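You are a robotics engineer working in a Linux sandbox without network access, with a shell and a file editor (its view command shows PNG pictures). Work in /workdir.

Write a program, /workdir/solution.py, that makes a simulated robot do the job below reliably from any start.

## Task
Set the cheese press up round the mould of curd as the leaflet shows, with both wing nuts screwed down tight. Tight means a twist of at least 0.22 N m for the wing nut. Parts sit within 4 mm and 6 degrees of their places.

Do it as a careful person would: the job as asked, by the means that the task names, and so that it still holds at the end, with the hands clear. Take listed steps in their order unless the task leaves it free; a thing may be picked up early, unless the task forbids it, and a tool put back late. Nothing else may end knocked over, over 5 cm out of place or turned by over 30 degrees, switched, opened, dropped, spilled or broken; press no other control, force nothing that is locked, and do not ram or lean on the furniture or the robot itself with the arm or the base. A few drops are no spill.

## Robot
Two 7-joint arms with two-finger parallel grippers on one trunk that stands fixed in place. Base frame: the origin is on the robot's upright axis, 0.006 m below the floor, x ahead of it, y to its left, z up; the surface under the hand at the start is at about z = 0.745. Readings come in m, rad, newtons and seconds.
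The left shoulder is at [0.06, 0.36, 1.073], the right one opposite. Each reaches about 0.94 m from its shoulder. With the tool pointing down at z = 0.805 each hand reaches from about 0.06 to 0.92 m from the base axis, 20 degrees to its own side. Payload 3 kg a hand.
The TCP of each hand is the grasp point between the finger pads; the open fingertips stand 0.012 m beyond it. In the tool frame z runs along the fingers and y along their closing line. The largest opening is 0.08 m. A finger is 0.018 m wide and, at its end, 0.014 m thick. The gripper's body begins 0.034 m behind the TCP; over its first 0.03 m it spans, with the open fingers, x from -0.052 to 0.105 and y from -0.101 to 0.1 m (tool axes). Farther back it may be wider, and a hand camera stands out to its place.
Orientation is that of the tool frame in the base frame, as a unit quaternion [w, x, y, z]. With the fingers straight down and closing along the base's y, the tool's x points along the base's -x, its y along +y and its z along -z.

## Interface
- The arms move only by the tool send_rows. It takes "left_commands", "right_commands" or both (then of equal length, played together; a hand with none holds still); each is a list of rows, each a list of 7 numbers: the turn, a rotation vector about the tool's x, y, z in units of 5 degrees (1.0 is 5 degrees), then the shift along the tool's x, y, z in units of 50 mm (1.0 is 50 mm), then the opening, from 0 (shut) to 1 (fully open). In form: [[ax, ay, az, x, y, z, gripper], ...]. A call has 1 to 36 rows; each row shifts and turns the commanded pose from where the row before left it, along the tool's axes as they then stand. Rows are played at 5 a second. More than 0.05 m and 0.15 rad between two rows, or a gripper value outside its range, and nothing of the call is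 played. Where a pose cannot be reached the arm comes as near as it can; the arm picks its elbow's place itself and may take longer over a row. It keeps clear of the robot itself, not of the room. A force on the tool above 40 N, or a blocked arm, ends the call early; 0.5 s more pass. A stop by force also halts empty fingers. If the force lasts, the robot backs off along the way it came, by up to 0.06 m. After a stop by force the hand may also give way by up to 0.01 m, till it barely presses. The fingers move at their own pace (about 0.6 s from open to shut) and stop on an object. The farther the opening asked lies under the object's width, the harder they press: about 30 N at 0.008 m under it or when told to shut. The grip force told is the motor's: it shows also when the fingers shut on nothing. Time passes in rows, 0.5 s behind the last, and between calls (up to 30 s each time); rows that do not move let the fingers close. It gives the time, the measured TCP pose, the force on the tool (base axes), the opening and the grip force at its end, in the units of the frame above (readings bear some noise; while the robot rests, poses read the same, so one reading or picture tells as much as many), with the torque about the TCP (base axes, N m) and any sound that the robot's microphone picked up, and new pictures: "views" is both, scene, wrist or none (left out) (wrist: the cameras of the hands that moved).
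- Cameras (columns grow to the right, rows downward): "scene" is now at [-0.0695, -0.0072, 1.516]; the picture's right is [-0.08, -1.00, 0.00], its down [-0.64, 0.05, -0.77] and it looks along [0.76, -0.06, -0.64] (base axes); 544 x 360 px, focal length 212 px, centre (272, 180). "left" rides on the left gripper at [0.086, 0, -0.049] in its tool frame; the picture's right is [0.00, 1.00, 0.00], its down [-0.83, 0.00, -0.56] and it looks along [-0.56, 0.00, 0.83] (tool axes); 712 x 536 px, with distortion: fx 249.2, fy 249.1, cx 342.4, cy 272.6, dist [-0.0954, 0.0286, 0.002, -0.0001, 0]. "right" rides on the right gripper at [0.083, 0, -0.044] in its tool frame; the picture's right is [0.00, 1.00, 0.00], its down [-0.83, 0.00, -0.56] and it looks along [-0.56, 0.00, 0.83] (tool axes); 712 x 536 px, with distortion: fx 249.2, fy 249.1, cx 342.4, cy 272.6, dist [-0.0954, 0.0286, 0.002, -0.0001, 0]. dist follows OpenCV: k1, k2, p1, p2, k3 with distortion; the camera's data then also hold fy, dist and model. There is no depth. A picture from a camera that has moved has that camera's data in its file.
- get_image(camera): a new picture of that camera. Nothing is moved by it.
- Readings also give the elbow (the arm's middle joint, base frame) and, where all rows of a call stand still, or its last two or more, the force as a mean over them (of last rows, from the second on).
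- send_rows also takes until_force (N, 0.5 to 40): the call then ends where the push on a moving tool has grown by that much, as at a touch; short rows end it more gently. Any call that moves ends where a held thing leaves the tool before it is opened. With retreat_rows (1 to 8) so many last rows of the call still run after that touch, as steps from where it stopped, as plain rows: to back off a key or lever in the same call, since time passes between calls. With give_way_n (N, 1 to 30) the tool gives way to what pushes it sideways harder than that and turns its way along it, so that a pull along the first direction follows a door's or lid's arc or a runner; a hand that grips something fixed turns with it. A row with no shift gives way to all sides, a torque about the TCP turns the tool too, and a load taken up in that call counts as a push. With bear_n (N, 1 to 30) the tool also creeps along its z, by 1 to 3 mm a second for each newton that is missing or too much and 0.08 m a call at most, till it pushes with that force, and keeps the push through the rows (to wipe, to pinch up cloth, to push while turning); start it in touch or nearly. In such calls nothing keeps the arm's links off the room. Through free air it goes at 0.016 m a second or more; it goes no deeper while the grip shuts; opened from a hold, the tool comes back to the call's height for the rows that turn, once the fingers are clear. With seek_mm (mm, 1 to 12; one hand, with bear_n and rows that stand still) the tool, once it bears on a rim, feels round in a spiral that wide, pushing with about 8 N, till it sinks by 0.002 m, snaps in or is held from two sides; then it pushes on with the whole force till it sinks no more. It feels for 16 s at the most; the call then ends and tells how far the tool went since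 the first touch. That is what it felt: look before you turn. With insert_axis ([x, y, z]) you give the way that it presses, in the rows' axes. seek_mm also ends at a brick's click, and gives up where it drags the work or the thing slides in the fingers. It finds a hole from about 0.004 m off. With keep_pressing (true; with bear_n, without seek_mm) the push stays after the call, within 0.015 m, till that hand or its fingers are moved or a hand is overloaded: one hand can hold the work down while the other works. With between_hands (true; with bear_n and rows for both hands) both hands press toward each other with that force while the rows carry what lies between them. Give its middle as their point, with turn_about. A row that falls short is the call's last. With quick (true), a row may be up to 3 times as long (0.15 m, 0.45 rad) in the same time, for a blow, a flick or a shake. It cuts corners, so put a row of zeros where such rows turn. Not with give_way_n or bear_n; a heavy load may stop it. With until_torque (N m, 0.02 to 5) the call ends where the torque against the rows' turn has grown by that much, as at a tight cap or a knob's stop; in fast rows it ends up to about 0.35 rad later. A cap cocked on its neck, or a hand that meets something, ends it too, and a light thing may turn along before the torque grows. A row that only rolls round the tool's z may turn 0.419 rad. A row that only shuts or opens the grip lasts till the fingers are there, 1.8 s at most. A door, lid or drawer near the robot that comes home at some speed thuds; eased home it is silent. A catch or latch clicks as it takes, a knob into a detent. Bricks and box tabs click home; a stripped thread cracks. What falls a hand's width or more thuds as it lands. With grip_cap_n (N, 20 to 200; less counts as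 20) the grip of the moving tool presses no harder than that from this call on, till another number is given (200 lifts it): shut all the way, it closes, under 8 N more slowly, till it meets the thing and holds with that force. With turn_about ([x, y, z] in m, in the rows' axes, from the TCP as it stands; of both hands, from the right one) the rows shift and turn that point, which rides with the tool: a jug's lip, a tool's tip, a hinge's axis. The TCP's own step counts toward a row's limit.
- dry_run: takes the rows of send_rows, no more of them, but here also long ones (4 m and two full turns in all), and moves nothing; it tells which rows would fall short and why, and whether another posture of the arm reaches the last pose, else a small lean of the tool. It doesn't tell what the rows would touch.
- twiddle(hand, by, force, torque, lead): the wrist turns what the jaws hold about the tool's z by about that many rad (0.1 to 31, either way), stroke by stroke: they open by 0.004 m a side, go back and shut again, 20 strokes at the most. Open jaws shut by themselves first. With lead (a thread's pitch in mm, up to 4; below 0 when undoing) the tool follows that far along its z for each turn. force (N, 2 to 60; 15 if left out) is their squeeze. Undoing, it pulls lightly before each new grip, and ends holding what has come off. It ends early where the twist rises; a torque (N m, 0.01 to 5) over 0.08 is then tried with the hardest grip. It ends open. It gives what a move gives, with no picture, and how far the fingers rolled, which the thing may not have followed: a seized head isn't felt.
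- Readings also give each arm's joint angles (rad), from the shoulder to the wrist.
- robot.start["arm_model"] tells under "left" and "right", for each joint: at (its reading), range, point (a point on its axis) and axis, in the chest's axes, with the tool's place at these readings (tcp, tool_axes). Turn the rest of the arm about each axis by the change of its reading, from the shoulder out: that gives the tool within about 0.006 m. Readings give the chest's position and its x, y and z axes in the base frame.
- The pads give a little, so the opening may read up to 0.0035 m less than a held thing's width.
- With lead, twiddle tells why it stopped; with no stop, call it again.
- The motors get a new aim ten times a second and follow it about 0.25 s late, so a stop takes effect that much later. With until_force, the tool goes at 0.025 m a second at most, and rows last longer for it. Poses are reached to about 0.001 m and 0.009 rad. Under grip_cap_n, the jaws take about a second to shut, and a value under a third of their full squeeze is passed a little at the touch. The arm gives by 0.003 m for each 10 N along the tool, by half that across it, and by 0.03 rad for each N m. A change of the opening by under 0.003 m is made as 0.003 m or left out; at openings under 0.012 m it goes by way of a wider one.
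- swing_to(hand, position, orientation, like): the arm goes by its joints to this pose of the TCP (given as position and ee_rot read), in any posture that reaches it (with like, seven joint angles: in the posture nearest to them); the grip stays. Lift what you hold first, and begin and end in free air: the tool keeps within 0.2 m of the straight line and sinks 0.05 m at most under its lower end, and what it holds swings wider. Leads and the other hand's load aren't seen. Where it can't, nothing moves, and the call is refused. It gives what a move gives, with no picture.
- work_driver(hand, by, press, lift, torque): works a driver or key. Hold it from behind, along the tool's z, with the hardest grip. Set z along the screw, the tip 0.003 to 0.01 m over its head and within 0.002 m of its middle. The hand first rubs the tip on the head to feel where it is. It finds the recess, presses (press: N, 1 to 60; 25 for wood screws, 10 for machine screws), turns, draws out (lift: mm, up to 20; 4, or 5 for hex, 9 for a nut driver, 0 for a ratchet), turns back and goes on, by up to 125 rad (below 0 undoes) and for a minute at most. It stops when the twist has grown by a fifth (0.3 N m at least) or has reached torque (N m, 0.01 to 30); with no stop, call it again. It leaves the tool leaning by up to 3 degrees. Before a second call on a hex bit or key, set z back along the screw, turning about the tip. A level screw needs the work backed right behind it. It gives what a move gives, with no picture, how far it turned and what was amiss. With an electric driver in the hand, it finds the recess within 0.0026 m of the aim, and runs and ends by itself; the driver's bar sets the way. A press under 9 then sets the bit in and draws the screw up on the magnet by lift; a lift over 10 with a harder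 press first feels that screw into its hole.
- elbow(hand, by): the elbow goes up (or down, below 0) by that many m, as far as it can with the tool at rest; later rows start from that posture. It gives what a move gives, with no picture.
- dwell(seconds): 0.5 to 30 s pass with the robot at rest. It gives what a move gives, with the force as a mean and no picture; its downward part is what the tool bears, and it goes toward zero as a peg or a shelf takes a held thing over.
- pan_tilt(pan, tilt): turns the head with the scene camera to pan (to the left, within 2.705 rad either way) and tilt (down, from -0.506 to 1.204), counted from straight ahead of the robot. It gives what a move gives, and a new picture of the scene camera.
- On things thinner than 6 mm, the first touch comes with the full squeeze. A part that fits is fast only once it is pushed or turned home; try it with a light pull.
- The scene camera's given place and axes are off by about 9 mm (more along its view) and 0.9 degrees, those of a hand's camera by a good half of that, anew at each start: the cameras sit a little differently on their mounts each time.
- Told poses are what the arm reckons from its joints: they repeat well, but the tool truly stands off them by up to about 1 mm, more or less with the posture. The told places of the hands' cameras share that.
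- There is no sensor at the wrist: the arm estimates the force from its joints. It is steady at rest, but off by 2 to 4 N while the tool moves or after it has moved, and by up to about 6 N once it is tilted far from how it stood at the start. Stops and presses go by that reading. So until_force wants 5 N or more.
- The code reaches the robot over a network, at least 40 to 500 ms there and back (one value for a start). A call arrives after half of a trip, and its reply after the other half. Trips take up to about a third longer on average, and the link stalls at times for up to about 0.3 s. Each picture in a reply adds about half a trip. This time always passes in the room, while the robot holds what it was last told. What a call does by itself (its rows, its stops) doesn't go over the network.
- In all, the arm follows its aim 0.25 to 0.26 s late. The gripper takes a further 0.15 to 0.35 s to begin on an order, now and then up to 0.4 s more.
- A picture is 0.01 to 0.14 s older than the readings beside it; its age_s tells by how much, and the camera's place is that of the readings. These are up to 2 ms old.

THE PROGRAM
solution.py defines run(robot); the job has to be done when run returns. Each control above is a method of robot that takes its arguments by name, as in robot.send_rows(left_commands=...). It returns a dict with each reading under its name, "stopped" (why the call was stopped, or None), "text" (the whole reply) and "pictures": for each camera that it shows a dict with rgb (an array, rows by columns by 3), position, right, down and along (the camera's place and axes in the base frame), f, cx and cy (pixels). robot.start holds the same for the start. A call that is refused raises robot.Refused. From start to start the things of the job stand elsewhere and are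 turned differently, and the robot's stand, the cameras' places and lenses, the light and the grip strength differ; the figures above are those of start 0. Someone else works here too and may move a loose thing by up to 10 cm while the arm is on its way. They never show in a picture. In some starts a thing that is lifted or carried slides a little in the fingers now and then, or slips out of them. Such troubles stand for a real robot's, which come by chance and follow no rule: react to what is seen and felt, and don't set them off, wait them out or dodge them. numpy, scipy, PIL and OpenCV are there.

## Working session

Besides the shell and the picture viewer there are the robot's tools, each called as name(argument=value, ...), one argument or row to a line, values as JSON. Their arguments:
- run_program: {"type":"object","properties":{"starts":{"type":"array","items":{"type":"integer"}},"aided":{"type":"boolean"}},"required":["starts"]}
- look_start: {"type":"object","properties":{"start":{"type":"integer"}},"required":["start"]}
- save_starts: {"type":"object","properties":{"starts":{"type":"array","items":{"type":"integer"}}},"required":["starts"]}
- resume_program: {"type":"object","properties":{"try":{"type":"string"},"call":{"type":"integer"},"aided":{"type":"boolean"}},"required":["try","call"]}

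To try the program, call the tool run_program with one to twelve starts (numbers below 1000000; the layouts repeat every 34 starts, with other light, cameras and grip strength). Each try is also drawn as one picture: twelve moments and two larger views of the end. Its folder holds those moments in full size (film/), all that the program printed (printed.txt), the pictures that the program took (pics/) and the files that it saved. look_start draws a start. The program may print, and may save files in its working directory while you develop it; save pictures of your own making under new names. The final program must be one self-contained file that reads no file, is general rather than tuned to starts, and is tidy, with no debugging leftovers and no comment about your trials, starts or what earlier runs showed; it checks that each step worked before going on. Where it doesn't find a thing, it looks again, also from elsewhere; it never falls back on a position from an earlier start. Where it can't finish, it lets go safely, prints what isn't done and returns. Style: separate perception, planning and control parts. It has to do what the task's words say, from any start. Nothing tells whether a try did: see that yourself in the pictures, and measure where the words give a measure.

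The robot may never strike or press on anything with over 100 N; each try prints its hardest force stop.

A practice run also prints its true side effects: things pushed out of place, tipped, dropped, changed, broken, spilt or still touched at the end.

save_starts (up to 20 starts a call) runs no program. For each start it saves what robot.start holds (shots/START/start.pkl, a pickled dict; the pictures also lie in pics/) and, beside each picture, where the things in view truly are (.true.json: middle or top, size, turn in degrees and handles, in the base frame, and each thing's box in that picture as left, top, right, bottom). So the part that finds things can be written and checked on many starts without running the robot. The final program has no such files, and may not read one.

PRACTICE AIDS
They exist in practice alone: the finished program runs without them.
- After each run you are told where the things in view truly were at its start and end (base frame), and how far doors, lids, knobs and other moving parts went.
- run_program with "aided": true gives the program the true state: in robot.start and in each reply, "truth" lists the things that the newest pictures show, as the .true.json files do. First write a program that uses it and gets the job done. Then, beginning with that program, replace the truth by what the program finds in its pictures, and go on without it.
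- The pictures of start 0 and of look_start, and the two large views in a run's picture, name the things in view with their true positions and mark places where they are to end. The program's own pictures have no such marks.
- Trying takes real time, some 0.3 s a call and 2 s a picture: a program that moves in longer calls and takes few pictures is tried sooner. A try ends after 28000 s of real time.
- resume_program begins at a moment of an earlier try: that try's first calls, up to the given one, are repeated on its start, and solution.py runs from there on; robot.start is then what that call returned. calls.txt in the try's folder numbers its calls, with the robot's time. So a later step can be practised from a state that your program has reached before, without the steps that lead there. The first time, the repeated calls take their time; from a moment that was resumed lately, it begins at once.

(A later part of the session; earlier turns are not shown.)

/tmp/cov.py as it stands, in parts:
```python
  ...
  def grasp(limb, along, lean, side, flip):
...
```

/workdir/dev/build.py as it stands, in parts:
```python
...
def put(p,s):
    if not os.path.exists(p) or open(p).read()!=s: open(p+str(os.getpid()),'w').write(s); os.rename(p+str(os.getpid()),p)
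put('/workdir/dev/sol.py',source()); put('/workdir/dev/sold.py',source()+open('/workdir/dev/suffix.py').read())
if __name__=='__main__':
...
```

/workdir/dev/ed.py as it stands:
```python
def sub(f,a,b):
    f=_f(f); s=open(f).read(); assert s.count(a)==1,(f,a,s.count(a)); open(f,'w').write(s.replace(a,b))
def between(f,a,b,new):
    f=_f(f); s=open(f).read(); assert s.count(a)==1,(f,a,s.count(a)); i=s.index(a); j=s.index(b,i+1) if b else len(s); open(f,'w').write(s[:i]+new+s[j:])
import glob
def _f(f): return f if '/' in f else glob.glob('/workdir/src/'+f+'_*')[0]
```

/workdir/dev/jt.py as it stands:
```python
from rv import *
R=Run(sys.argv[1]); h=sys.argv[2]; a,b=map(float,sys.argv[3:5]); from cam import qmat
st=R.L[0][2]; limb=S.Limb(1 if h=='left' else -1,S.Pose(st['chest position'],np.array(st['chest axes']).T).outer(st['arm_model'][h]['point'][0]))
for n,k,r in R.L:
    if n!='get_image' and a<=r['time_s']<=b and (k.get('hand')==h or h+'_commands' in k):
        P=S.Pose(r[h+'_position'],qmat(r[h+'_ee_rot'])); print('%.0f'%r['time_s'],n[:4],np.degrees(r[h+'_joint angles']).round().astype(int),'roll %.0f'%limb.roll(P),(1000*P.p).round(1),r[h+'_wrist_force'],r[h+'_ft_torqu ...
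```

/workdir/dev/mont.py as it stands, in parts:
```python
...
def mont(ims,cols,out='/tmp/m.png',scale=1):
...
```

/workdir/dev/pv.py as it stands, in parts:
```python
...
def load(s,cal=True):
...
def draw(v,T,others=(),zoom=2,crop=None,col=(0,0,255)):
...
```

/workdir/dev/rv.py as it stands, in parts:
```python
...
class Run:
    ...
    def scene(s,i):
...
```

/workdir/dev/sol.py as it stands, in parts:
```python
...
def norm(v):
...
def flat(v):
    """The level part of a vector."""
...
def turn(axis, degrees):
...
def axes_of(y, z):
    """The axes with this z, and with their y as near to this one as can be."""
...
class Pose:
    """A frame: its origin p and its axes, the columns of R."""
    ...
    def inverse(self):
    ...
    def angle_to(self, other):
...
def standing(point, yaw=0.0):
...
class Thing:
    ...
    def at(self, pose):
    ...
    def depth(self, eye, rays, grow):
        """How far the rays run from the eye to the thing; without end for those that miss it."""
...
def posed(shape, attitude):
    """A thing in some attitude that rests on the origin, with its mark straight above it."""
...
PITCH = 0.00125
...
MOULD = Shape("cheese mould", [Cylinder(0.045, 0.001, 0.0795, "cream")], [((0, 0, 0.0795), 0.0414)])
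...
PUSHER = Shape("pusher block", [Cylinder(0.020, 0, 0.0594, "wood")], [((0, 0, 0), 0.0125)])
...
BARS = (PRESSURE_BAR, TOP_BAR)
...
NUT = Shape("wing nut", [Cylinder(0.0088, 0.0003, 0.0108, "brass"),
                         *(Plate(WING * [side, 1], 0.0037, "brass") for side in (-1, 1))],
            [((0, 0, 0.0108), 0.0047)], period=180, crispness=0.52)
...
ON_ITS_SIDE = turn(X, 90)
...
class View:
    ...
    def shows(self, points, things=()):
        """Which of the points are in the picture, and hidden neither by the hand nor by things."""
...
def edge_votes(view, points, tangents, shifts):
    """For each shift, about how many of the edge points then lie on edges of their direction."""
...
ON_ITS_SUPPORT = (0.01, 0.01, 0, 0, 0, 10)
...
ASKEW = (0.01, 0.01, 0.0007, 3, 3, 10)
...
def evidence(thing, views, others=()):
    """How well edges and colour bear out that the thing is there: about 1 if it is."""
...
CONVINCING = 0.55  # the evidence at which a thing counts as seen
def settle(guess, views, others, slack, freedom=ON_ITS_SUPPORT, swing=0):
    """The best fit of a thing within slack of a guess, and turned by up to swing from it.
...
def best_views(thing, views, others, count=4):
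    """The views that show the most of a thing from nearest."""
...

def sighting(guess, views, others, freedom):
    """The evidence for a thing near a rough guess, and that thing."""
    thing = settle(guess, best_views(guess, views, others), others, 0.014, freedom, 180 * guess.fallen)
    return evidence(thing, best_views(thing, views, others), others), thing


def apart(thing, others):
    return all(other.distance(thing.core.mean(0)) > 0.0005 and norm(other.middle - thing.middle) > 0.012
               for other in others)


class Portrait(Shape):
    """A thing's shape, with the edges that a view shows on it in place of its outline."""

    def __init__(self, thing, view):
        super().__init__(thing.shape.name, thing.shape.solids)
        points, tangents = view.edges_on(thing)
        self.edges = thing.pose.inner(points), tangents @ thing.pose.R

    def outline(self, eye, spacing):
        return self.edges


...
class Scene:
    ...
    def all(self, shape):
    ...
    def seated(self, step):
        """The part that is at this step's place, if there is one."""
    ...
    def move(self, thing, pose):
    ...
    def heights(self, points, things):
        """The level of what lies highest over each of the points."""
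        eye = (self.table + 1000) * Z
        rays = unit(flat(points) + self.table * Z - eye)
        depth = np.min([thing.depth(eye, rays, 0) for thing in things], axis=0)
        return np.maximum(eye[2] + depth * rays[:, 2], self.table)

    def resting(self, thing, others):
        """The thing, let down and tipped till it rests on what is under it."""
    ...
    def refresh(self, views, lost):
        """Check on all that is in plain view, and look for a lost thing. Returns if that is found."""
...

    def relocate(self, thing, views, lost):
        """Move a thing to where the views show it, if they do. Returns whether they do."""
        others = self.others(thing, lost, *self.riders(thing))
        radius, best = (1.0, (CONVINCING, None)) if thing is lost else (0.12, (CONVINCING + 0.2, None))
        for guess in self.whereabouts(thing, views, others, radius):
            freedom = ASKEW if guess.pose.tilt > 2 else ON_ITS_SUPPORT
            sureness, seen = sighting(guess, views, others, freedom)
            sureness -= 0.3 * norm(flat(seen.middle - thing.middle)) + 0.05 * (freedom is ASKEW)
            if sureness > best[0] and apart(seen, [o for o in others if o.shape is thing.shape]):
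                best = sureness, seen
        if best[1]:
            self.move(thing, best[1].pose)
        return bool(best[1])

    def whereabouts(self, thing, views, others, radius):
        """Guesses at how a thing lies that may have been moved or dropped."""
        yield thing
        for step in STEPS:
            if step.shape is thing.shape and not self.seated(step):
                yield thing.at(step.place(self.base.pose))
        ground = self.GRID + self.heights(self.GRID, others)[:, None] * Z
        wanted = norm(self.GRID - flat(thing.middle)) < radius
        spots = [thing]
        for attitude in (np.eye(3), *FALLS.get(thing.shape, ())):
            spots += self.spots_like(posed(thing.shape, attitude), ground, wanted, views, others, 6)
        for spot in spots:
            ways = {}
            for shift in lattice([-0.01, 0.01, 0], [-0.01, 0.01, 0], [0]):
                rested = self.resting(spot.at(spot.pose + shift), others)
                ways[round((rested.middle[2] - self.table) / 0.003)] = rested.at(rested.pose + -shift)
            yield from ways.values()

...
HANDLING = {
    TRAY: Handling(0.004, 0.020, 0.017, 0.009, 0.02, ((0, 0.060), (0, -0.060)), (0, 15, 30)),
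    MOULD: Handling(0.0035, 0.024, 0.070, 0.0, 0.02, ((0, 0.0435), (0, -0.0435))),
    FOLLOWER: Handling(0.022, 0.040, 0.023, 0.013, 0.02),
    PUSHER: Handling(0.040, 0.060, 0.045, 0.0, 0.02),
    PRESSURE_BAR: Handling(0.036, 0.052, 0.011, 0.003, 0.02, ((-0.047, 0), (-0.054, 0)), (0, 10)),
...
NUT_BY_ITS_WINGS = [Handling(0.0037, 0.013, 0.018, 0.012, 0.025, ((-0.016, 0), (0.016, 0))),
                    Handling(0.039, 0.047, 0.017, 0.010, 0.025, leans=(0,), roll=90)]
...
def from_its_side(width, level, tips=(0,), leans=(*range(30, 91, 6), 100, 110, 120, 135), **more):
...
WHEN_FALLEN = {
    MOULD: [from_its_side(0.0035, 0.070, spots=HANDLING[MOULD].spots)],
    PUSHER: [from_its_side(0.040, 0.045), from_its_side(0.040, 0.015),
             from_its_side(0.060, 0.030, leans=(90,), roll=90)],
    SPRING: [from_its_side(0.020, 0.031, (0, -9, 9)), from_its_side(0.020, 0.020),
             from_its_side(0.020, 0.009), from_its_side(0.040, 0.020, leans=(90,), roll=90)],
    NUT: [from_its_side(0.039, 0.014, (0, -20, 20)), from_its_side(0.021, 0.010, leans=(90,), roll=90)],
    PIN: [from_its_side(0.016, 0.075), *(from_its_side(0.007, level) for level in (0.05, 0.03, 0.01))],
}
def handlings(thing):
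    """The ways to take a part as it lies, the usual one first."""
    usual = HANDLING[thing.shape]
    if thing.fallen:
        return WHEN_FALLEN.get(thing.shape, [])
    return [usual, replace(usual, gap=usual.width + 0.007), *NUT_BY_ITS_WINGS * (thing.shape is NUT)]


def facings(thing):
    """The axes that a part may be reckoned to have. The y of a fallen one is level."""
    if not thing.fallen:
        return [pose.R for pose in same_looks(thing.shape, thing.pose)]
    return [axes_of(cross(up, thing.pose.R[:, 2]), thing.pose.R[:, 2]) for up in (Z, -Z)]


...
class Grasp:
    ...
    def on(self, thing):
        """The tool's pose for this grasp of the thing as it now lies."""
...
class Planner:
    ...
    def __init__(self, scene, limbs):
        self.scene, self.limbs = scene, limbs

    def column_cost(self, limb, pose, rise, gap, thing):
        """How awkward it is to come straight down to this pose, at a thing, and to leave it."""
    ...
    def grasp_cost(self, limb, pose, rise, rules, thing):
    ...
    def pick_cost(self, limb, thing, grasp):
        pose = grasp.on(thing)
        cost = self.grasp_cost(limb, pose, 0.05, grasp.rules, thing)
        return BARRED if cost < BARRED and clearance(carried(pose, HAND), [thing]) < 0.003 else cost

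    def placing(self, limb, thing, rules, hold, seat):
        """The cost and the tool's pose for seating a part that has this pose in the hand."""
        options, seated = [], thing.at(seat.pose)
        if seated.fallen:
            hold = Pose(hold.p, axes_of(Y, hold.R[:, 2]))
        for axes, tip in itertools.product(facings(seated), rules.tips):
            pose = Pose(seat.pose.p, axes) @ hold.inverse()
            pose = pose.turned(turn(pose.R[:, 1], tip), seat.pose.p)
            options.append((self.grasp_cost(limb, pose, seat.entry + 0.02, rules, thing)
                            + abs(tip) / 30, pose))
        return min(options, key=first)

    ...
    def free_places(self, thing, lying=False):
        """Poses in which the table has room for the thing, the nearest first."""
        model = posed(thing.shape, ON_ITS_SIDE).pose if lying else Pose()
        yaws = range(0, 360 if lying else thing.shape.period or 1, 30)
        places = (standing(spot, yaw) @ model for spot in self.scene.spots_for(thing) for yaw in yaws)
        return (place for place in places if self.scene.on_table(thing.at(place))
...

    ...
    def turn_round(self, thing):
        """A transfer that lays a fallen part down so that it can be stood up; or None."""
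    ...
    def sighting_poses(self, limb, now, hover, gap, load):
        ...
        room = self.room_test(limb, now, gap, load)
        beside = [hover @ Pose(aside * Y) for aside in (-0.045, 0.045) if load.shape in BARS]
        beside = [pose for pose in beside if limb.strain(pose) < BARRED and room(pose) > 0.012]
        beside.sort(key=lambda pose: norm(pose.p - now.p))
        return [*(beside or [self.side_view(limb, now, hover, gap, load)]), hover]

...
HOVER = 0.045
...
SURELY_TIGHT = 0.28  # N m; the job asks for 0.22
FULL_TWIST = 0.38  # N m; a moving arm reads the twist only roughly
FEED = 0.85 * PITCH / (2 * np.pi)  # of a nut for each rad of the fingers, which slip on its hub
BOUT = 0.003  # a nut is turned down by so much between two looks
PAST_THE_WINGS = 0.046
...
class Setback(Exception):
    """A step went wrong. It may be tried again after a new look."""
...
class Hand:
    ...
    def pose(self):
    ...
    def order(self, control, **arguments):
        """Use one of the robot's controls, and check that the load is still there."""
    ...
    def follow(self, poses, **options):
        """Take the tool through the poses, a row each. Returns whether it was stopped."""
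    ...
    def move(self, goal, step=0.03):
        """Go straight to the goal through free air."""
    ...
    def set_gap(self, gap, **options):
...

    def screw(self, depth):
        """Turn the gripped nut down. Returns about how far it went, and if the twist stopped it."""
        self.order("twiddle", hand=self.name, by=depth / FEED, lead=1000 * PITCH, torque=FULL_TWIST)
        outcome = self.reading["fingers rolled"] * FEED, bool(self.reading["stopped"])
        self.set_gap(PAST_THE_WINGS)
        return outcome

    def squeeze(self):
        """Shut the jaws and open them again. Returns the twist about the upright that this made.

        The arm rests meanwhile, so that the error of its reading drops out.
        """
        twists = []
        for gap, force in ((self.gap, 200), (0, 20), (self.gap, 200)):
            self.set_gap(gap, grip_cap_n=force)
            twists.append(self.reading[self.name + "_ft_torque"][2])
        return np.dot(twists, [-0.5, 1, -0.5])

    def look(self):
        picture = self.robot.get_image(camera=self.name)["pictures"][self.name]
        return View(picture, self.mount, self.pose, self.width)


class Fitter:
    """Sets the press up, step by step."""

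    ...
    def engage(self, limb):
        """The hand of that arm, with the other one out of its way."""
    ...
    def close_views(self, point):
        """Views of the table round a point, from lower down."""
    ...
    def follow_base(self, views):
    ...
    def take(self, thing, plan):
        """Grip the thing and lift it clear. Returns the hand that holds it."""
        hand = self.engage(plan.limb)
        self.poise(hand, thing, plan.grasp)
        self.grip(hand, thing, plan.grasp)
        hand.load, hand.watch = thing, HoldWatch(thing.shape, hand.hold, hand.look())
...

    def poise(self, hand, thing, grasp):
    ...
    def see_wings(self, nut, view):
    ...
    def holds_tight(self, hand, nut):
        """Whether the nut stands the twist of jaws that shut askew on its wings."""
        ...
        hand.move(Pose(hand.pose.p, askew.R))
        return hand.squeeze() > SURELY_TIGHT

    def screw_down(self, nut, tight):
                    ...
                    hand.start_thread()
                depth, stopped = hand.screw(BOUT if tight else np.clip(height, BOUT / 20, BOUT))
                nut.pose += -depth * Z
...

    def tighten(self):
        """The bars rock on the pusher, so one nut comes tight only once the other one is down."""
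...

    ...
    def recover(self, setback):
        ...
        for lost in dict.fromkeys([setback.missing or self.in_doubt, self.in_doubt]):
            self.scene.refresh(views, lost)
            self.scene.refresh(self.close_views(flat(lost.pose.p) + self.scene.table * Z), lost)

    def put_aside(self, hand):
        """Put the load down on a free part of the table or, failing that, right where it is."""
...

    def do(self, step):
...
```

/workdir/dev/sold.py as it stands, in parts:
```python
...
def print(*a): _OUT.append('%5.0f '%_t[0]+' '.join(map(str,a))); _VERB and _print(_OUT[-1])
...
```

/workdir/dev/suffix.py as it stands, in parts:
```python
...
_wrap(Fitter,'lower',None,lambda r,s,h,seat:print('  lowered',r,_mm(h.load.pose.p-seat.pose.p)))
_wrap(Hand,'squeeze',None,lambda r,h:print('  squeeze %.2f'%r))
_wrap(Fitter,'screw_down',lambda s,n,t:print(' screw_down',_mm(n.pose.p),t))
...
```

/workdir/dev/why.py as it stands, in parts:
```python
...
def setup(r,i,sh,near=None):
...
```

```bash
cd /workdir/dev && W=170 ./lg 025_start31 535 660 | grep -v homed | head -24; python - <<'E'
from rv import *
R=Run('025_start31'); n=[i for i,d in enumerate(R.D['views']) if d['load'] and d['load'][0]=='steel washer'][:3]; n=[n[0]-1]+n; print(n)
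mont([draw(v,[S.Thing(S.WASHER,v.hand.pose@S.Pose(*R.D['views'][n[1]]['load'][1:]))],[],2.5,crop=(140,140)) for v in map(R.view,n)],4)
E
```

```text
  541   shut 0.0215 36.7
  541   hold [76] (0.0 -0.0 0.0) 0.0° ag 0.78>0.78  T (-0.0 0.4 0.7) 
  552   hold [77] = ag 0.25>0.25  T (0.3 0.4 -0.1) 
  552 Looking again: the steel washer has turned in the fingers.
  622   relocate steel washer [78, 87] True (0.1 -0.6 0.0) 0°  T (-0.2 -0.1 1.4) 
  638   relocate steel washer [88, 90] True (-0.9 0.1 0.0) -0°  T (-1.1 -0.0 1.4) 
  638 == install steel washer -0.088 call 324
  638  take R (0.0, 0.0) 0.003 0>0 lean -15 cost 1.5 twist 105
[76, 77, 94, 95]
```

View /tmp/m.png

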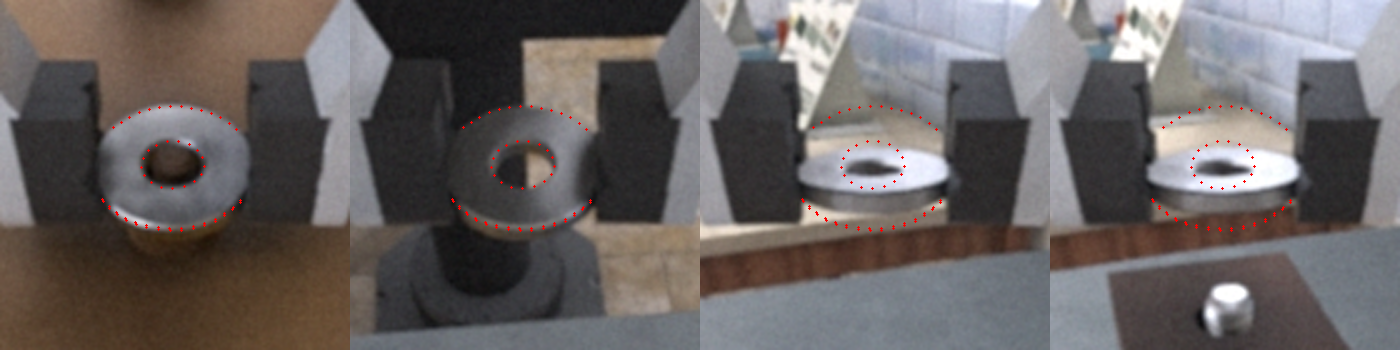

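```bash
cd /workdir/dev; cat /tmp/bash_jobs.1000/74a445840f00/rc; cat /tmp/s /tmp/a /tmp/b
```

```text
0
0 L s0.9 l50 c1.1 w39 r1 | R s0.0 l40 c0.4 w27 r1 pin 0 c0.0  ||  1 L s0.0 l60 c0.9 w82 r1 | R s0.0 l60 c1.5 w73 r1 pin 0 c0.0
2 L s0.0 l60 c1.1 w82 r1 | R s0.0 l50 c1.1 w42 r1 pin 0 c0.0  ||  3 L s0.0 l50 c1.1 w43 r1 | R s0.0 l50 c1.2 w38 r1 pin 0 c0.0
4 L s0.0 l50 c1.1 w43 r1 | R s0.0 l50 c1.2 w43 r1 pin 0 c0.0  ||  5 L s0.0 l60 c1.0 w82 r1 | R s0.0 l50 c1.1 w40 r1 pin 0 c0.0
6 L s0.0 l60 c1.7 w67 r1 | R s0.0 l50 c0.7 w42 r1 pin 0 c0.0  ||  7 L s0.0 l60 c1.6 w73 r1 | R s0.0 l50 c0.7 w40 r1 pin 0 c0.0
8 L s0.0 l50 c1.1 w39 r1 | R s0.0 l50 c0.9 w41 r1 pin 0 c0.0  ||  9 L s0.0 l60 c0.9 w82 r1 | R s0.0 l50 c1.1 w39 r1 pin 0 c0.0
10 L s0.0 l40 c0.5 w19 r1 | R s0.0 l50 c1.1 w40 r1 pin -15 c0.8  ||  11 L s0.0 l60 c0.8 w82 r1 | R s0.0 l60 c1.8 w65 r1 pin 0 c0.0
12 L s0.0 l50 c1.1 w44 r1 | R s0.0 l50 c1.1 w43 r1 pin 0 c0.1  ||  13 L s0.0 l60 c0.8 w82 r1 | R s0.0 l60 c1.7 w68 r1 pin 0 c0.0
14 L s0.0 l60 c1.7 w66 r1 | R s0.0 l50 c0.7 w39 r1 pin 0 c0.0  ||  15 L s0.0 l50 c1.1 w42 r1 | R s0.0 l60 c1.1 w82 r1 pin 0 c0.0
16 L s0.0 l50 c0.4 w38 r1 | R s0.2 l60 c1.8 w65 r1 pin -15 c0.8  ||  17 L s0.0 l60 c1.5 w76 r1 | R s0.0 l50 c0.9 w40 r1 pin 0 c0.0
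18 L s0.0 l50 c1.5 w36 r1 | R s0.0 l50 c0.7 w40 r1 pin 0 c0.0  ||  19 L s0.0 l50 c1.1 w40 r1 | R s0.0 l60 c1.1 w82 r1 pin 0 c0.0
20 L s0.0 l60 c1.1 w82 r1 | R s0.0 l30 c1.1 w21 r3 pin 0 c0.0  ||  21 L s0.0 l50 c1.0 w42 r1 | R s0.0 l60 c1.5 w74 r1 pin 0 c0.0
22 L s0.0 l50 c1.5 w37 r1 | R s0.0 l50 c0.8 w41 r1 pin 0 c0.0  ||  23 L s0.0 l60 c1.1 w82 r1 | R s0.0 l50 c1.1 w41 r1 pin 0 c0.0
24 L s0.0 l60 c1.1 w82 r1 | R s0.0 l50 c1.0 w43 r1 pin 0 c0.0  ||  25 L s0.0 l60 c1.5 w75 r1 | R s0.0 l50 c0.7 w40 r1 pin 0 c0.0
26 L s0.0 l60 c0.8 w82 r1 | R s0.0 l60 c1.6 w72 r1 pin 0 c0.0  ||  27 L s0.0 l50 c0.7 w41 r1 | R s0.0 l50 c1.5 w37 r1 pin -15 c0.8
28 L s0.0 l50 c1.1 w40 r1 | R s0.0 l30 c1.1 w16 r3 pin 0 c0.0  ||  29 L s0.0 l40 c0.6 w20 r1 | R s0.0 l60 c1.1 w82 r1 pin -15 c0.8
30 L s0.0 l50 c1.1 w39 r1 | R s0.0 l50 c1.2 w40 r1 pin 0 c0.0  ||  31 L s0.0 l50 c1.0 w42 r1 | R s0.0 l50 c1.2 w40 r1 pin 0 c0.2
32 L s0.0 l50 c1.1 w45 r1 | R s0.0 l50 c1.0 w38 r1 pin -15 c0.8  ||  33 L s0.0 l30 c1.1 w23 r3 | R s0.0 l50 c1.2 w41 r1 pin 0 c0.3
0 [L a-8 room7 lean39 0,11,8 38s][L a-8 room30 lean17 -12,7,57 21s]R0 c3.0 || [R a8 room29 lean5 -1,-6,-6 11s]R-10 c2.0
1 [L a-8 room29 lean38 0,11,-15 18s]L0 c3.2 || [R a9 room27 lean16 -2,2,-21 22s]R-10 c2.2
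2 [L a-7 room15 lean41 -1,18,0 11s]L0 c3.1 || [R a9 room28 lean14 -2,-8,-18 17s]R0 c1.8
3 [relay R room23 lean38 -16,22,100 17s]L0 c2.4 || R0 c1.0
4 [L a-8 room29 lean32 1,13,5 13s]L0 c2.9 || [R a0 room28 lean11 -2,-18,0 36s]R0 c1.4
5 [R a7 room26 lean37 -1,-1,-6 15s][relay R room18 lean28 -21,23,93 11s]L0 c2.4 || [R a8 room30 lean5 -2,-1,-9 18s]R0 c1.3
6 [L a-8 room29 lean41 0,18,0 12s]L0 c2.8 || [R a7 room29 lean24 0,-6,0 18s]R0 c1.2
7 [R a8 room23 lean34 -5,-14,-17 14s]R0 c2.2 || R0 c1.0
8 [L a-8 room24 lean49 -2,16,7 15s]L0 c3.1 || [R a-9 room26 lean35 -4,-3,35 8s]R0 c1.4
9 [L a-7 room26 lean34 -2,16,0 11s]L0 c2.3 || [R a7 room28 lean12 -2,-8,-15 21s]R-10 c2.3
10 [L a-8 room25 lean51 -2,20,2 8s]L0 c3.0 || [R a8 room26 lean14 -3,-7,-13 16s]R-10 c1.9
11 [L a-8 room28 lean34 -2,10,17 13s]L0 c2.9 || [R a8 room30 lean16 -3,-3,-16 19s]R-10 c2.2
12 [R a8 room17 lean42 0,-4,0 14s][relay R room19 lean28 -20,25,92 4s]L10 c2.0 || [R a0 room30 lean5 -3,1,0 8s]R0 c1.1
13 [L a-7 room27 lean42 -3,12,15 8s]L0 c3.0 || R0 c2.7
14 [L a-8 room30 lean35 0,12,-4 18s]L0 c3.4 || [R a7 room17 lean13 -1,-21,-15 32s]R0 c1.0
15 [L a-8 room28 lean42 -2,18,-6 11s]L0 c3.0 || [R a0 room21 lean21 -1,-24,0 25s]R10 c1.6
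16 [L a-7 room17 lean37 -4,17,11 8s]L0 c3.3 || [R a7 room21 lean14 0,-2,0 66s][R a8 room15 lean15 0,-2,0 70s][R a7 room7 lean19 -1,-15,-22 50s]R-10 c2.0
17 [relay R room9 lean38 -11,25,105 13s]L10 c2.3 || R0 c1.0
18 [relay R room24 lean28 -16,24,97 12s]L0 c2.4 || [R a7 room20 lean23 -5,-13,-7 21s]R0 c1.9
19 [R a8 room22 lean41 1,-2,13 36s][relay R room19 lean28 -22,25,109 12s]L0 c2.4 || R10 c0.7
20 [R a7 room19 lean37 -3,-6,-9 28s][relay R room7 lean28 -9,26,257 11s]L0 c2.2 || R0 c0.3
21 [L a-8 room29 lean38 -2,16,-5 19s]L0 c2.9 || R0 c1.2
22 [R a8 room15 lean50 0,-4,7 29s][relay R room9 lean38 -9,20,252 9s]L0 c2.4 || R0 c0.7
23 [L a-8 room25 lean50 -1,20,2 17s]L0 c2.9 || [R a0 room30 lean17 -6,2,0 7s]R0 c1.2
24 [L a-8 room30 lean35 -1,14,4 12s]L0 c2.8 || R0 c0.8
25 [R a8 room12 lean43 -2,-6,0 25s][relay R room9 lean38 -13,26,110 13s]L0 c2.4 || [R a-7 room29 lean34 -2,6,16 12s]R10 c1.9
26 [L a-7 room24 lean35 -3,14,0 12s]L0 c2.7 || [R a8 room30 lean18 -3,-5,-21 18s]R0 c1.7
27 [L a-8 room11 lean55 0,6,0 19s][L a-7 room27 lean33 -1,14,0 9s]L0 c2.4 || [R a7 room20 lean18 -2,-13,-10 28s]R-10 c2.2
28 [relay R room14 lean28 -15,24,95 9s]L0 c2.4 || R10 c3.7
29 [L a-8 room25 lean48 -3,19,-7 10s]L0 c3.4 || [R a-9 room3 lean51 -11,7,67 54s][R a-8 room29 lean5 -12,2,9 38s]L-10 c2.0
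30 [relay R room13 lean28 -15,24,100 19s]L0 c2.4 || R10 c1.5
31 [L a-7 room18 lean37 -1,16,0 11s]L0 c2.9 || R0 c2.0
32 [L a-7 room30 lean28 -3,13,11 18s]L0 c2.7 || R-10 c2.6
33 [L a-8 room21 lean44 -1,20,0 9s]L0 c2.8 || [R a8 room29 lean5 -1,-8,0 18s]R-10 c2.1
```

```bash
cd /workdir/dev && python jt.py 025_start21 right 2180 2210 | cut -c1-70; python - <<'E'
from ed import *
# ---- scene
between('d','def sighting(','def apart(','''def sighting(guess, views, others, freedom):
    """The evidence for a thing near a rough guess, and that thing. One view alone isn't trusted."""
    views = best_views(guess, views, others)
    thing = settle(guess, views, others, 0.014, freedom, 180 * guess.fallen)
    shown = sum(view.shows(thing.core, others).mean() > 0.15 for view in views)
    return evidence(thing, views, others) * min(shown / 2, 1), thing


def right_way_round(thing, views, others):
    """A fallen cylinder as it is or end for end, whichever has its open end where that shows."""
    def surplus(option):
        outlines = [view.outline(option, others) for view in views]
        return sum(edge_votes(view, *outline, np.zeros((1, 3)))[0] - 0.35 * len(outline[0])
                   for view, outline in zip(views, outlines))

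    if not thing.fallen or thing.shape not in (MOULD, PUSHER):
        return thing
    end_for_end = Pose(thing.shape.height * Z, turn(X, 180))
    return max(thing, thing.at(thing.pose @ end_for_end), key=surplus)


''')
between('d','    def relocate(','    def whereabouts(','''    def relocate(self, thing, views, lost):
        """Move a thing to where the views show it, if they do. Returns whether they do."""
        riders = self.riders(thing)
        others = self.others(thing, lost, *riders)
        twins = [other for other in others if other.shape is thing.shape]
        radius, needed = (1.0, CONVINCING) if thing is lost else (0.12, CONVINCING + 0.2)
        best = None
        for guess in self.whereabouts(thing, views, others, radius):
            freedom = ASKEW if guess.pose.tilt > 2 else ON_ITS_SUPPORT
            riding = [rider.at(guess.pose @ thing.pose.inverse() @ rider.pose) for rider in riders]
            sureness, seen = sighting(guess, views, others + riding, freedom)
            sureness -= 0.3 * norm(flat(seen.middle - thing.middle)) + 0.05 * (freedom is ASKEW)
            if sureness > needed and apart(seen, twins):
                needed, best = sureness, seen
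        if best:
            self.move(thing, right_way_round(best, views, others).pose)
        return bool(best)

''')
sub('d','''        depth = np.min([thing.depth(eye, rays, 0) for thing in things], axis=0)''','''        depth = np.min([thing.depth(eye, rays, 0) for thing in things], axis=0, initial=np.inf)''')
between('f','''            self.scene.refresh(views, lost)
''','    def put_aside(','''            found = self.scene.refresh(views, lost)
            point = lost.pose.p if found else flat(lost.pose.p) + self.scene.table * Z
            views += self.close_views(point)
            self.scene.refresh(views, lost)

''')
# ---- planning
sub('e','''        self.scene, self.limbs = scene, limbs
''','''        self.scene, self.limbs = scene, limbs
        self.tried = []  # the tool's poses at earlier grasps, so that a failed one gives way
''')
sub('e','''        cost = self.grasp_cost(limb, pose, 0.05, grasp.rules, thing)
''','''        cost = self.grasp_cost(limb, pose, 0.05, grasp.rules, thing)
        cost += sum(norm(pose.p - old.p) < 0.008 and pose.angle_to(old) < 20 for old in self.tried)
''')
sub('e','''        if seated.fallen:
            hold = Pose(hold.p, axes_of(Y, hold.R[:, 2]))
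        for axes, tip in itertools.product(facings(seated), rules.tips):
''','''        ways = [(seat.pose.R, 0)] if seated.fallen else itertools.product(facings(seated), rules.tips)
        for axes, tip in ways:
''')
sub('e','''        model = posed(thing.shape, ON_ITS_SIDE).pose if lying else Pose()
''','''        model = posed(thing.shape, self.scene.resting(thing, []).pose.R).pose if lying else Pose()
''')
sub('e','''from_its_side(0.021, 0.010, leans=(90,), roll=90)]''','''
          from_its_side(0.019, 0.009, leans=(90, 120), roll=90)]''')
sub('e','(0, -20, 20)), \n','(0, -20, 20)),\n')
between('e','''    usual = HANDLING[thing.shape]
    if thing.fallen:''','def facings(','''    ways = [HANDLING[thing.shape], *NUT_BY_ITS_WINGS * (thing.shape is NUT)]
    if thing.fallen:
        ways = WHEN_FALLEN.get(thing.shape, [])
    return ways + [replace(way, gap=way.width + 0.006) for way in ways[:1]]


''')
sub('e','''        beside = [hover @ Pose(aside * Y) for aside in (-0.045, 0.045) if load.shape in BARS]
''','''        asides = (-0.1, -0.045, 0.045, 0.1) if load.shape in BARS else ()
        beside = [hover @ Pose(aside * Y) for aside in asides]
''')
sub('e','return [*(beside or [','return [*(beside[:3] or [')
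sub('f','''        hand = self.engage(plan.limb)
        self.poise(''','''        hand = self.engage(plan.limb)
        self.planner.tried.append(plan.grasp.on(thing))
        self.poise(''')
# ---- tightening
between('f','    def screw(self','    def look(self','''    def screw(self, depth):
        """Turn the gripped nut down. Returns about how far it went, and whether it went stiffly."""
        self.order("twiddle", hand=self.name, by=depth / FEED, lead=1000 * PITCH, torque=FULL_TWIST)
        gone, stopped = self.reading["fingers rolled"] * FEED, self.reading["stopped"]
        self.set_gap(PAST_THE_WINGS)
        return gone, bool(stopped) or gone < 0.7 * depth

    def unwind(self):
        """Roll the wrist back from the end of its range."""
        roll = np.degrees(self.reading[self.name + "_joint angles"][6]) + 45 * self.limb.side
        self.follow([self.pose @ standing((0, 0, 0), by * np.sign(roll))
                     for by in np.arange(10, abs(roll) - 110, 10)])

    def squeeze(self, force):
        """Shut the jaws and open them again. Returns the twist about the upright that this made.

        The arm rests meanwhile, so that the error of its reading drops out.
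        """
        twists = []
        for gap, cap in ((self.gap, 200), (0, force), (self.gap, 200)):
            self.set_gap(gap, grip_cap_n=cap)
            twists.append(self.reading[self.name + "_ft_torque"][2])
        return np.dot(twists, [-0.5, 1, -0.5])

''')
sub('f','return hand.squeeze() > SURELY_TIGHT','return any(hand.squeeze(force) > SURELY_TIGHT for force in (20, 30))')
between('f','''                depth, stopped = hand.screw(''','''    def tighten(self''','''                gone, stiff = hand.screw(BOUT if tight else np.clip(height, BOUT / 20, BOUT))
                nut.pose += -min(gone, height + 0.001) * Z
                done = height < BOUT
                if tight:
                    done = stiff and height - gone < 0.002 and self.holds_tight(hand, nut)
                hand.move(hand.pose + HOVER * Z, 0.015)
                hand.unwind()
                view = hand.look()
                self.follow_base([view])
                self.see_wings(nut, view)
                if done:
                    return
        raise Setback("a wing nut won't go down tight")

''')
sub('/workdir/dev/suffix.py',"lambda r,h:print('  squeeze %.2f'%r)","lambda r,h,f:print('  squeeze %.2f'%r)")
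E
python lint.py; python - <<'E'
from why import *
sc,P,t,seat=setup('025_start28',221,S.NUT); t=[x for x in sc.all(S.NUT) if x.fallen][0]
for f in (P.relay,lambda t,s:P.turn_round(t)):
    t0=time.time(); d=f(t,seat); print(d and (d.cost,d.grasp.lean,d.grasp.rules.gap,d.grasp.rules.roll,d.seat.pose.p,d.seat.pose.tilt),time.time()-t0)
E
grep -a "relocate pusher" ../runs/02*/log.txt | cut -c1-150
```

```text
2183 send [   7   13   20  107   -5   61 -132] roll 91 [ 611.7  -98.7 
2185 send [   8   25   19   92   -8   64 -135] roll 95 [ 677.9  -94.4 
2188 send [   8   27   18   95   -9   59 -135] roll 95 [677.7 -94.4 98
2188 send [   8   28   18   95  -10   59 -135] roll 96 [678.  -94.4 98
2189 send [   8   28   18   95  -10   59 -134] roll 95 [678.  -94.4 97
2191 send [   8   28   18   95  -10   58 -134] roll 95 [677.5 -94.4 97
2205 twid [  10   28   16   95   -9   58 -115] roll 75 [678.7 -94.3 98
2207 send [  10   27   16   95   -9   58 -115] roll 75 [678.3 -94.5 97
2208 send [   9   25   17   92   -8   64 -115] roll 75 [ 678.4  -94.7 
None 0.1052086353302002
None 145.92830610275269
../runs/021_start5/log.txt:  252   relocate pusher block False (0.0 0.0 0.0) 0° tilt 0  TRUEERR (0.3 0.6 78.8) yaw 0.0 tilt 0
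../runs/021_start5/log.txt:  272   relocate pusher block False (0.0 0.0 0.0) 0° tilt 0  TRUEERR (0.3 0.6 78.8) yaw 0.0 tilt 0
../runs/021_start5/log.txt:  318   relocate pusher block False (0.0 0.0 0.0) 0° tilt 0  TRUEERR (0.3 0.6 78.8) yaw 0.0 tilt 0
../runs/021_start5/log.txt:  336   relocate pusher block False (0.0 0.0 0.0) 0° tilt 0  TRUEERR (0.3 0.6 78.8) yaw 0.0 tilt 0
../runs/021_start5/log.txt:  382   relocate pusher block False (0.0 0.0 0.0) 0° tilt 0  TRUEERR (0.3 0.6 78.8) yaw 0.0 tilt 0
../runs/021_start5/log.txt:  399   relocate pusher block False (0.0 0.0 0.0) 0° tilt 0  TRUEERR (0.3 0.6 78.8) yaw 0.0 tilt 0
../runs/021_start5/log.txt:  445   relocate pusher block False (0.0 0.0 0.0) 0° tilt 0  TRUEERR (0.3 0.6 78.8) yaw 0.0 tilt 0
../runs/021_start5/log.txt:  464   relocate pusher block False (0.0 0.0 0.0) 0° tilt 0  TRUEERR (0.3 0.6 78.8) yaw 0.0 tilt 0
../runs/021_start5/log.txt:  509   relocate pusher block False (0.0 0.0 0.0) 0° tilt 0  TRUEERR (0.3 0.6 78.8) yaw 0.0 tilt 0
../runs/021_start5/log.txt:  524   relocate pusher block False (0.0 0.0 0.0) 0° tilt 0  TRUEERR (0.3 0.6 78.8) yaw 0.0 tilt 0
../runs/022_start1/log.txt:  432   relocate pusher block [76, 85] True (73.5 98.8 -24.0) -14° tilt 89  TRUEERR~ (-0.6 1.5 0.3) yaw -13.0 tilt 89/90
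../runs/022_start1/log.txt:  449   relocate pusher block [86, 88] True (-12.7 -58.4 0.8) 179° tilt 90  TRUEERR~ (-0.2 1.0 0.6) yaw -13.0 tilt 90/90
../runs/022_start1/log.txt:  528   relocate pusher block [95, 104] True (26.1 74.5 0.0) 180° tilt 0  TRUEERR (-0.3 1.1 -0.0) yaw 0.0 tilt 0
../runs/022_start1/log.txt:  542   relocate pusher block [105, 107] True (0.2 -0.8 0.0) -0° tilt 0  TRUEERR (-0.1 0.3 -0.0) yaw 0.0 tilt 0
../runs/022_start11/log.txt:  497   relocate pusher block [92, 101] True (-11.7 129.6 -92.2) -38° tilt 91  TRUEERR~ (-0.4 0.9 -0.7) yaw -38.0 tilt 91/
../runs/022_start11/log.txt:  512   relocate pusher block [102, 104] True (0.8 -0.2 0.7) -0° tilt 90  TRUEERR~ (0.3 0.8 0.3) yaw -38.0 tilt 90/90
../runs/022_start7/log.txt: 1981   relocate pusher block [298, 307] True (15.3 50.4 -63.1) 2° tilt 0  TRUEERR (0.1 0.2 0.8) yaw 0.0 tilt 0
../runs/022_start7/log.txt: 1998   relocate pusher block [308, 310] True (0.5 0.0 0.0) -0° tilt 0  TRUEERR (0.6 0.2 0.8) yaw 0.0 tilt 0
../runs/022_start8/log.txt:  496   relocate pusher block [90, 99] True (-6.7 -12.0 -20.4) 0° tilt 0  TRUEERR (-0.8 1.1 -0.1) yaw 0.0 tilt 0
../runs/022_start8/log.txt:  511   relocate pusher block [100, 102] True (0.7 -0.5 0.0) 3° tilt 0  TRUEERR (-0.2 0.6 -0.1) yaw 0.0 tilt 0
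../runs/022_start9/log.txt:  502   relocate pusher block [90, 99] True (-11.5 39.9 -58.7) 108° tilt 90  TRUEERR~ (-0.7 -0.7 0.0) yaw -71.0 tilt 90/90
../runs/022_start9/log.txt:  517   relocate pusher block [100, 102] True (56.5 19.0 0.5) -179° tilt 90  TRUEERR~ (-0.5 -0.7 0.1) yaw -71.0 tilt 90/90
../runs/023_start11/log.txt:  329   relocate pusher block [56, 65] True (0.3 -0.8 -0.7) 0° tilt 0  TRUEERR (0.3 -0.6 -0.5) yaw 0.0 tilt 0
../runs/023_start11/log.txt:  347   relocate pusher block [66, 68] True (0.3 -0.4 0.0) -0° tilt 0  TRUEERR (0.5 -1.1 -0.5) yaw 0.0 tilt 0
../runs/025_start28/log.txt:  252   relocate pusher block [39, 48] True (65.2 11.7 0.0) 0° tilt 0  TRUEERR (-0.0 1.4 0.3) yaw 0.0 tilt 0
../runs/025_start28/log.txt:  291   relocate pusher block [49, 51] True (0.1 -0.4 0.0) -0° tilt 0  TRUEERR (0.1 1.0 0.3) yaw 0.0 tilt 0
../runs/025_start29/log.txt:  252   relocate pusher block [37, 46] True (35.7 86.3 -100.4) -36° tilt 91  TRUEERR~ (-0.4 -0.0 -0.3) yaw -42.0 tilt 91/9
../runs/025_start29/log.txt:  292   relocate pusher block [47, 49] True (0.2 0.1 -0.2) -0° tilt 90  TRUEERR~ (-0.3 0.1 0.1) yaw -42.0 tilt 90/90
../runs/025_start29/log.txt:  470   relocate pusher block [81, 90] True (-0.7 0.2 0.0) -0° tilt 0 
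../runs/025_start29/log.txt:  489   relocate pusher block [91, 93] True (0.3 -0.1 0.0) -171° tilt 0 
../runs/025_start29/log.txt:  552   relocate pusher block [97, 106] True (21.9 119.2 -90.7) -29° tilt 91  TRUEERR~ (-0.0 0.0 -0.3) yaw 154.0 tilt 91/9
../runs/025_start29/log.txt:  593   relocate pusher block [107, 109] True (0.3 0.1 -0.2) -0° tilt 90  TRUEERR~ (0.2 0.1 0.2) yaw 154.0 tilt 90/90
../runs/025_start29/log.txt:  647   relocate pusher block [111, 120] True (-0.5 -0.3 0.2) 0° tilt 91  TRUEERR~ (0.0 0.0 -0.5) yaw 154.0 tilt 91/90
../runs/025_start29/log.txt:  665   relocate pusher block [121, 123] True (-25.7 -53.6 0.2) 180° tilt 90  TRUEERR~ (0.1 -0.1 0.3) yaw 154.0 tilt 90/90
../runs/025_start29/log.txt:  736   relocate pusher block [127, 136] True (-10.2 -4.2 -17.7) -58° tilt 91  TRUEERR~ (-0.5 -0.1 -0.2) yaw 89.0 tilt 91/
../runs/025_start29/log.txt:  775   relocate pusher block [137, 139] True (0.3 -0.1 0.2) 0° tilt 90  TRUEERR~ (-0.3 -0.4 0.6) yaw 89.0 tilt 90/90
../runs/025_start29/log.txt:  955   relocate pusher block [171, 180] True (-0.8 0.0 0.0) -21° tilt 0  TRUEERR~ (-0.6 -0.2 0.1) yaw -180.0 tilt 0/180
../runs/025_start29/log.txt:  995   relocate pusher block [181, 183] True (0.3 0.3 0.0) -0° tilt 0  TRUEERR~ (-0.2 0.2 0.1) yaw -180.0 tilt 0/180
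../runs/025_start29/log.txt: 1131   relocate pusher block [211, 220] True (76.7 33.0 -156.9) -66° tilt 91  TRUEERR~ (-0.8 -0.1 -0.3) yaw 120.0 tilt 91
../runs/025_start29/log.txt: 1150   relocate pusher block [221, 223] True (0.0 0.0 0.4) -0° tilt 90  TRUEERR~ (-0.9 0.0 0.3) yaw 120.0 tilt 90/90
```

```bash
cd /workdir; ls; wc -l src/*.py; ls dev; grep -n "unwind" -r src
```

```text
data
dev
pics
runs
shots
solution.py
src
start0
   350 src/a_geometry.py
    99 src/b_shapes.py
   349 src/c_vision.py
   294 src/d_scene.py
   582 src/e_planning.py
   580 src/f_control.py
  2254 total
armchk.py
ba0.py
ba1.py
build.py
cal.pkl
cam.py
cams.pkl
col.py
corr0l.npy
corr0r.npy
cov.py
dims.py
droptest.py
ds.py
dsum
ed.py
elb.py
exp1.py
fall2.py
falltest.py
fing.py
holdtest.py
inject.py
jt.py
leaflets.pkl
lg
lib0.py
lint.py
mont.py
mounts.pkl
nutset.py
pintest.py
plantest.py
pv.py
rel.py
reloc.py
replay.py
resttest.py
rodtest.py
rolltest.py
rv.py
sb
shott.pkl
shott.py
shott2.py
slides.py
sol.py
sold.py
steadytest.py
suffix.py
swiv.pkl
swiv.py
swiv2.py
t1.py
t2.py
t3.py
t4.py
t5.py
t6.py
t7.py
tints.pkl
tints.py
tl
tmpf.py
tools_truth.py
top.py
tscene.py
vload.py
why.py
src/f_control.py:118:    def unwind(self):
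src/f_control.py:477:                hand.unwind()
```

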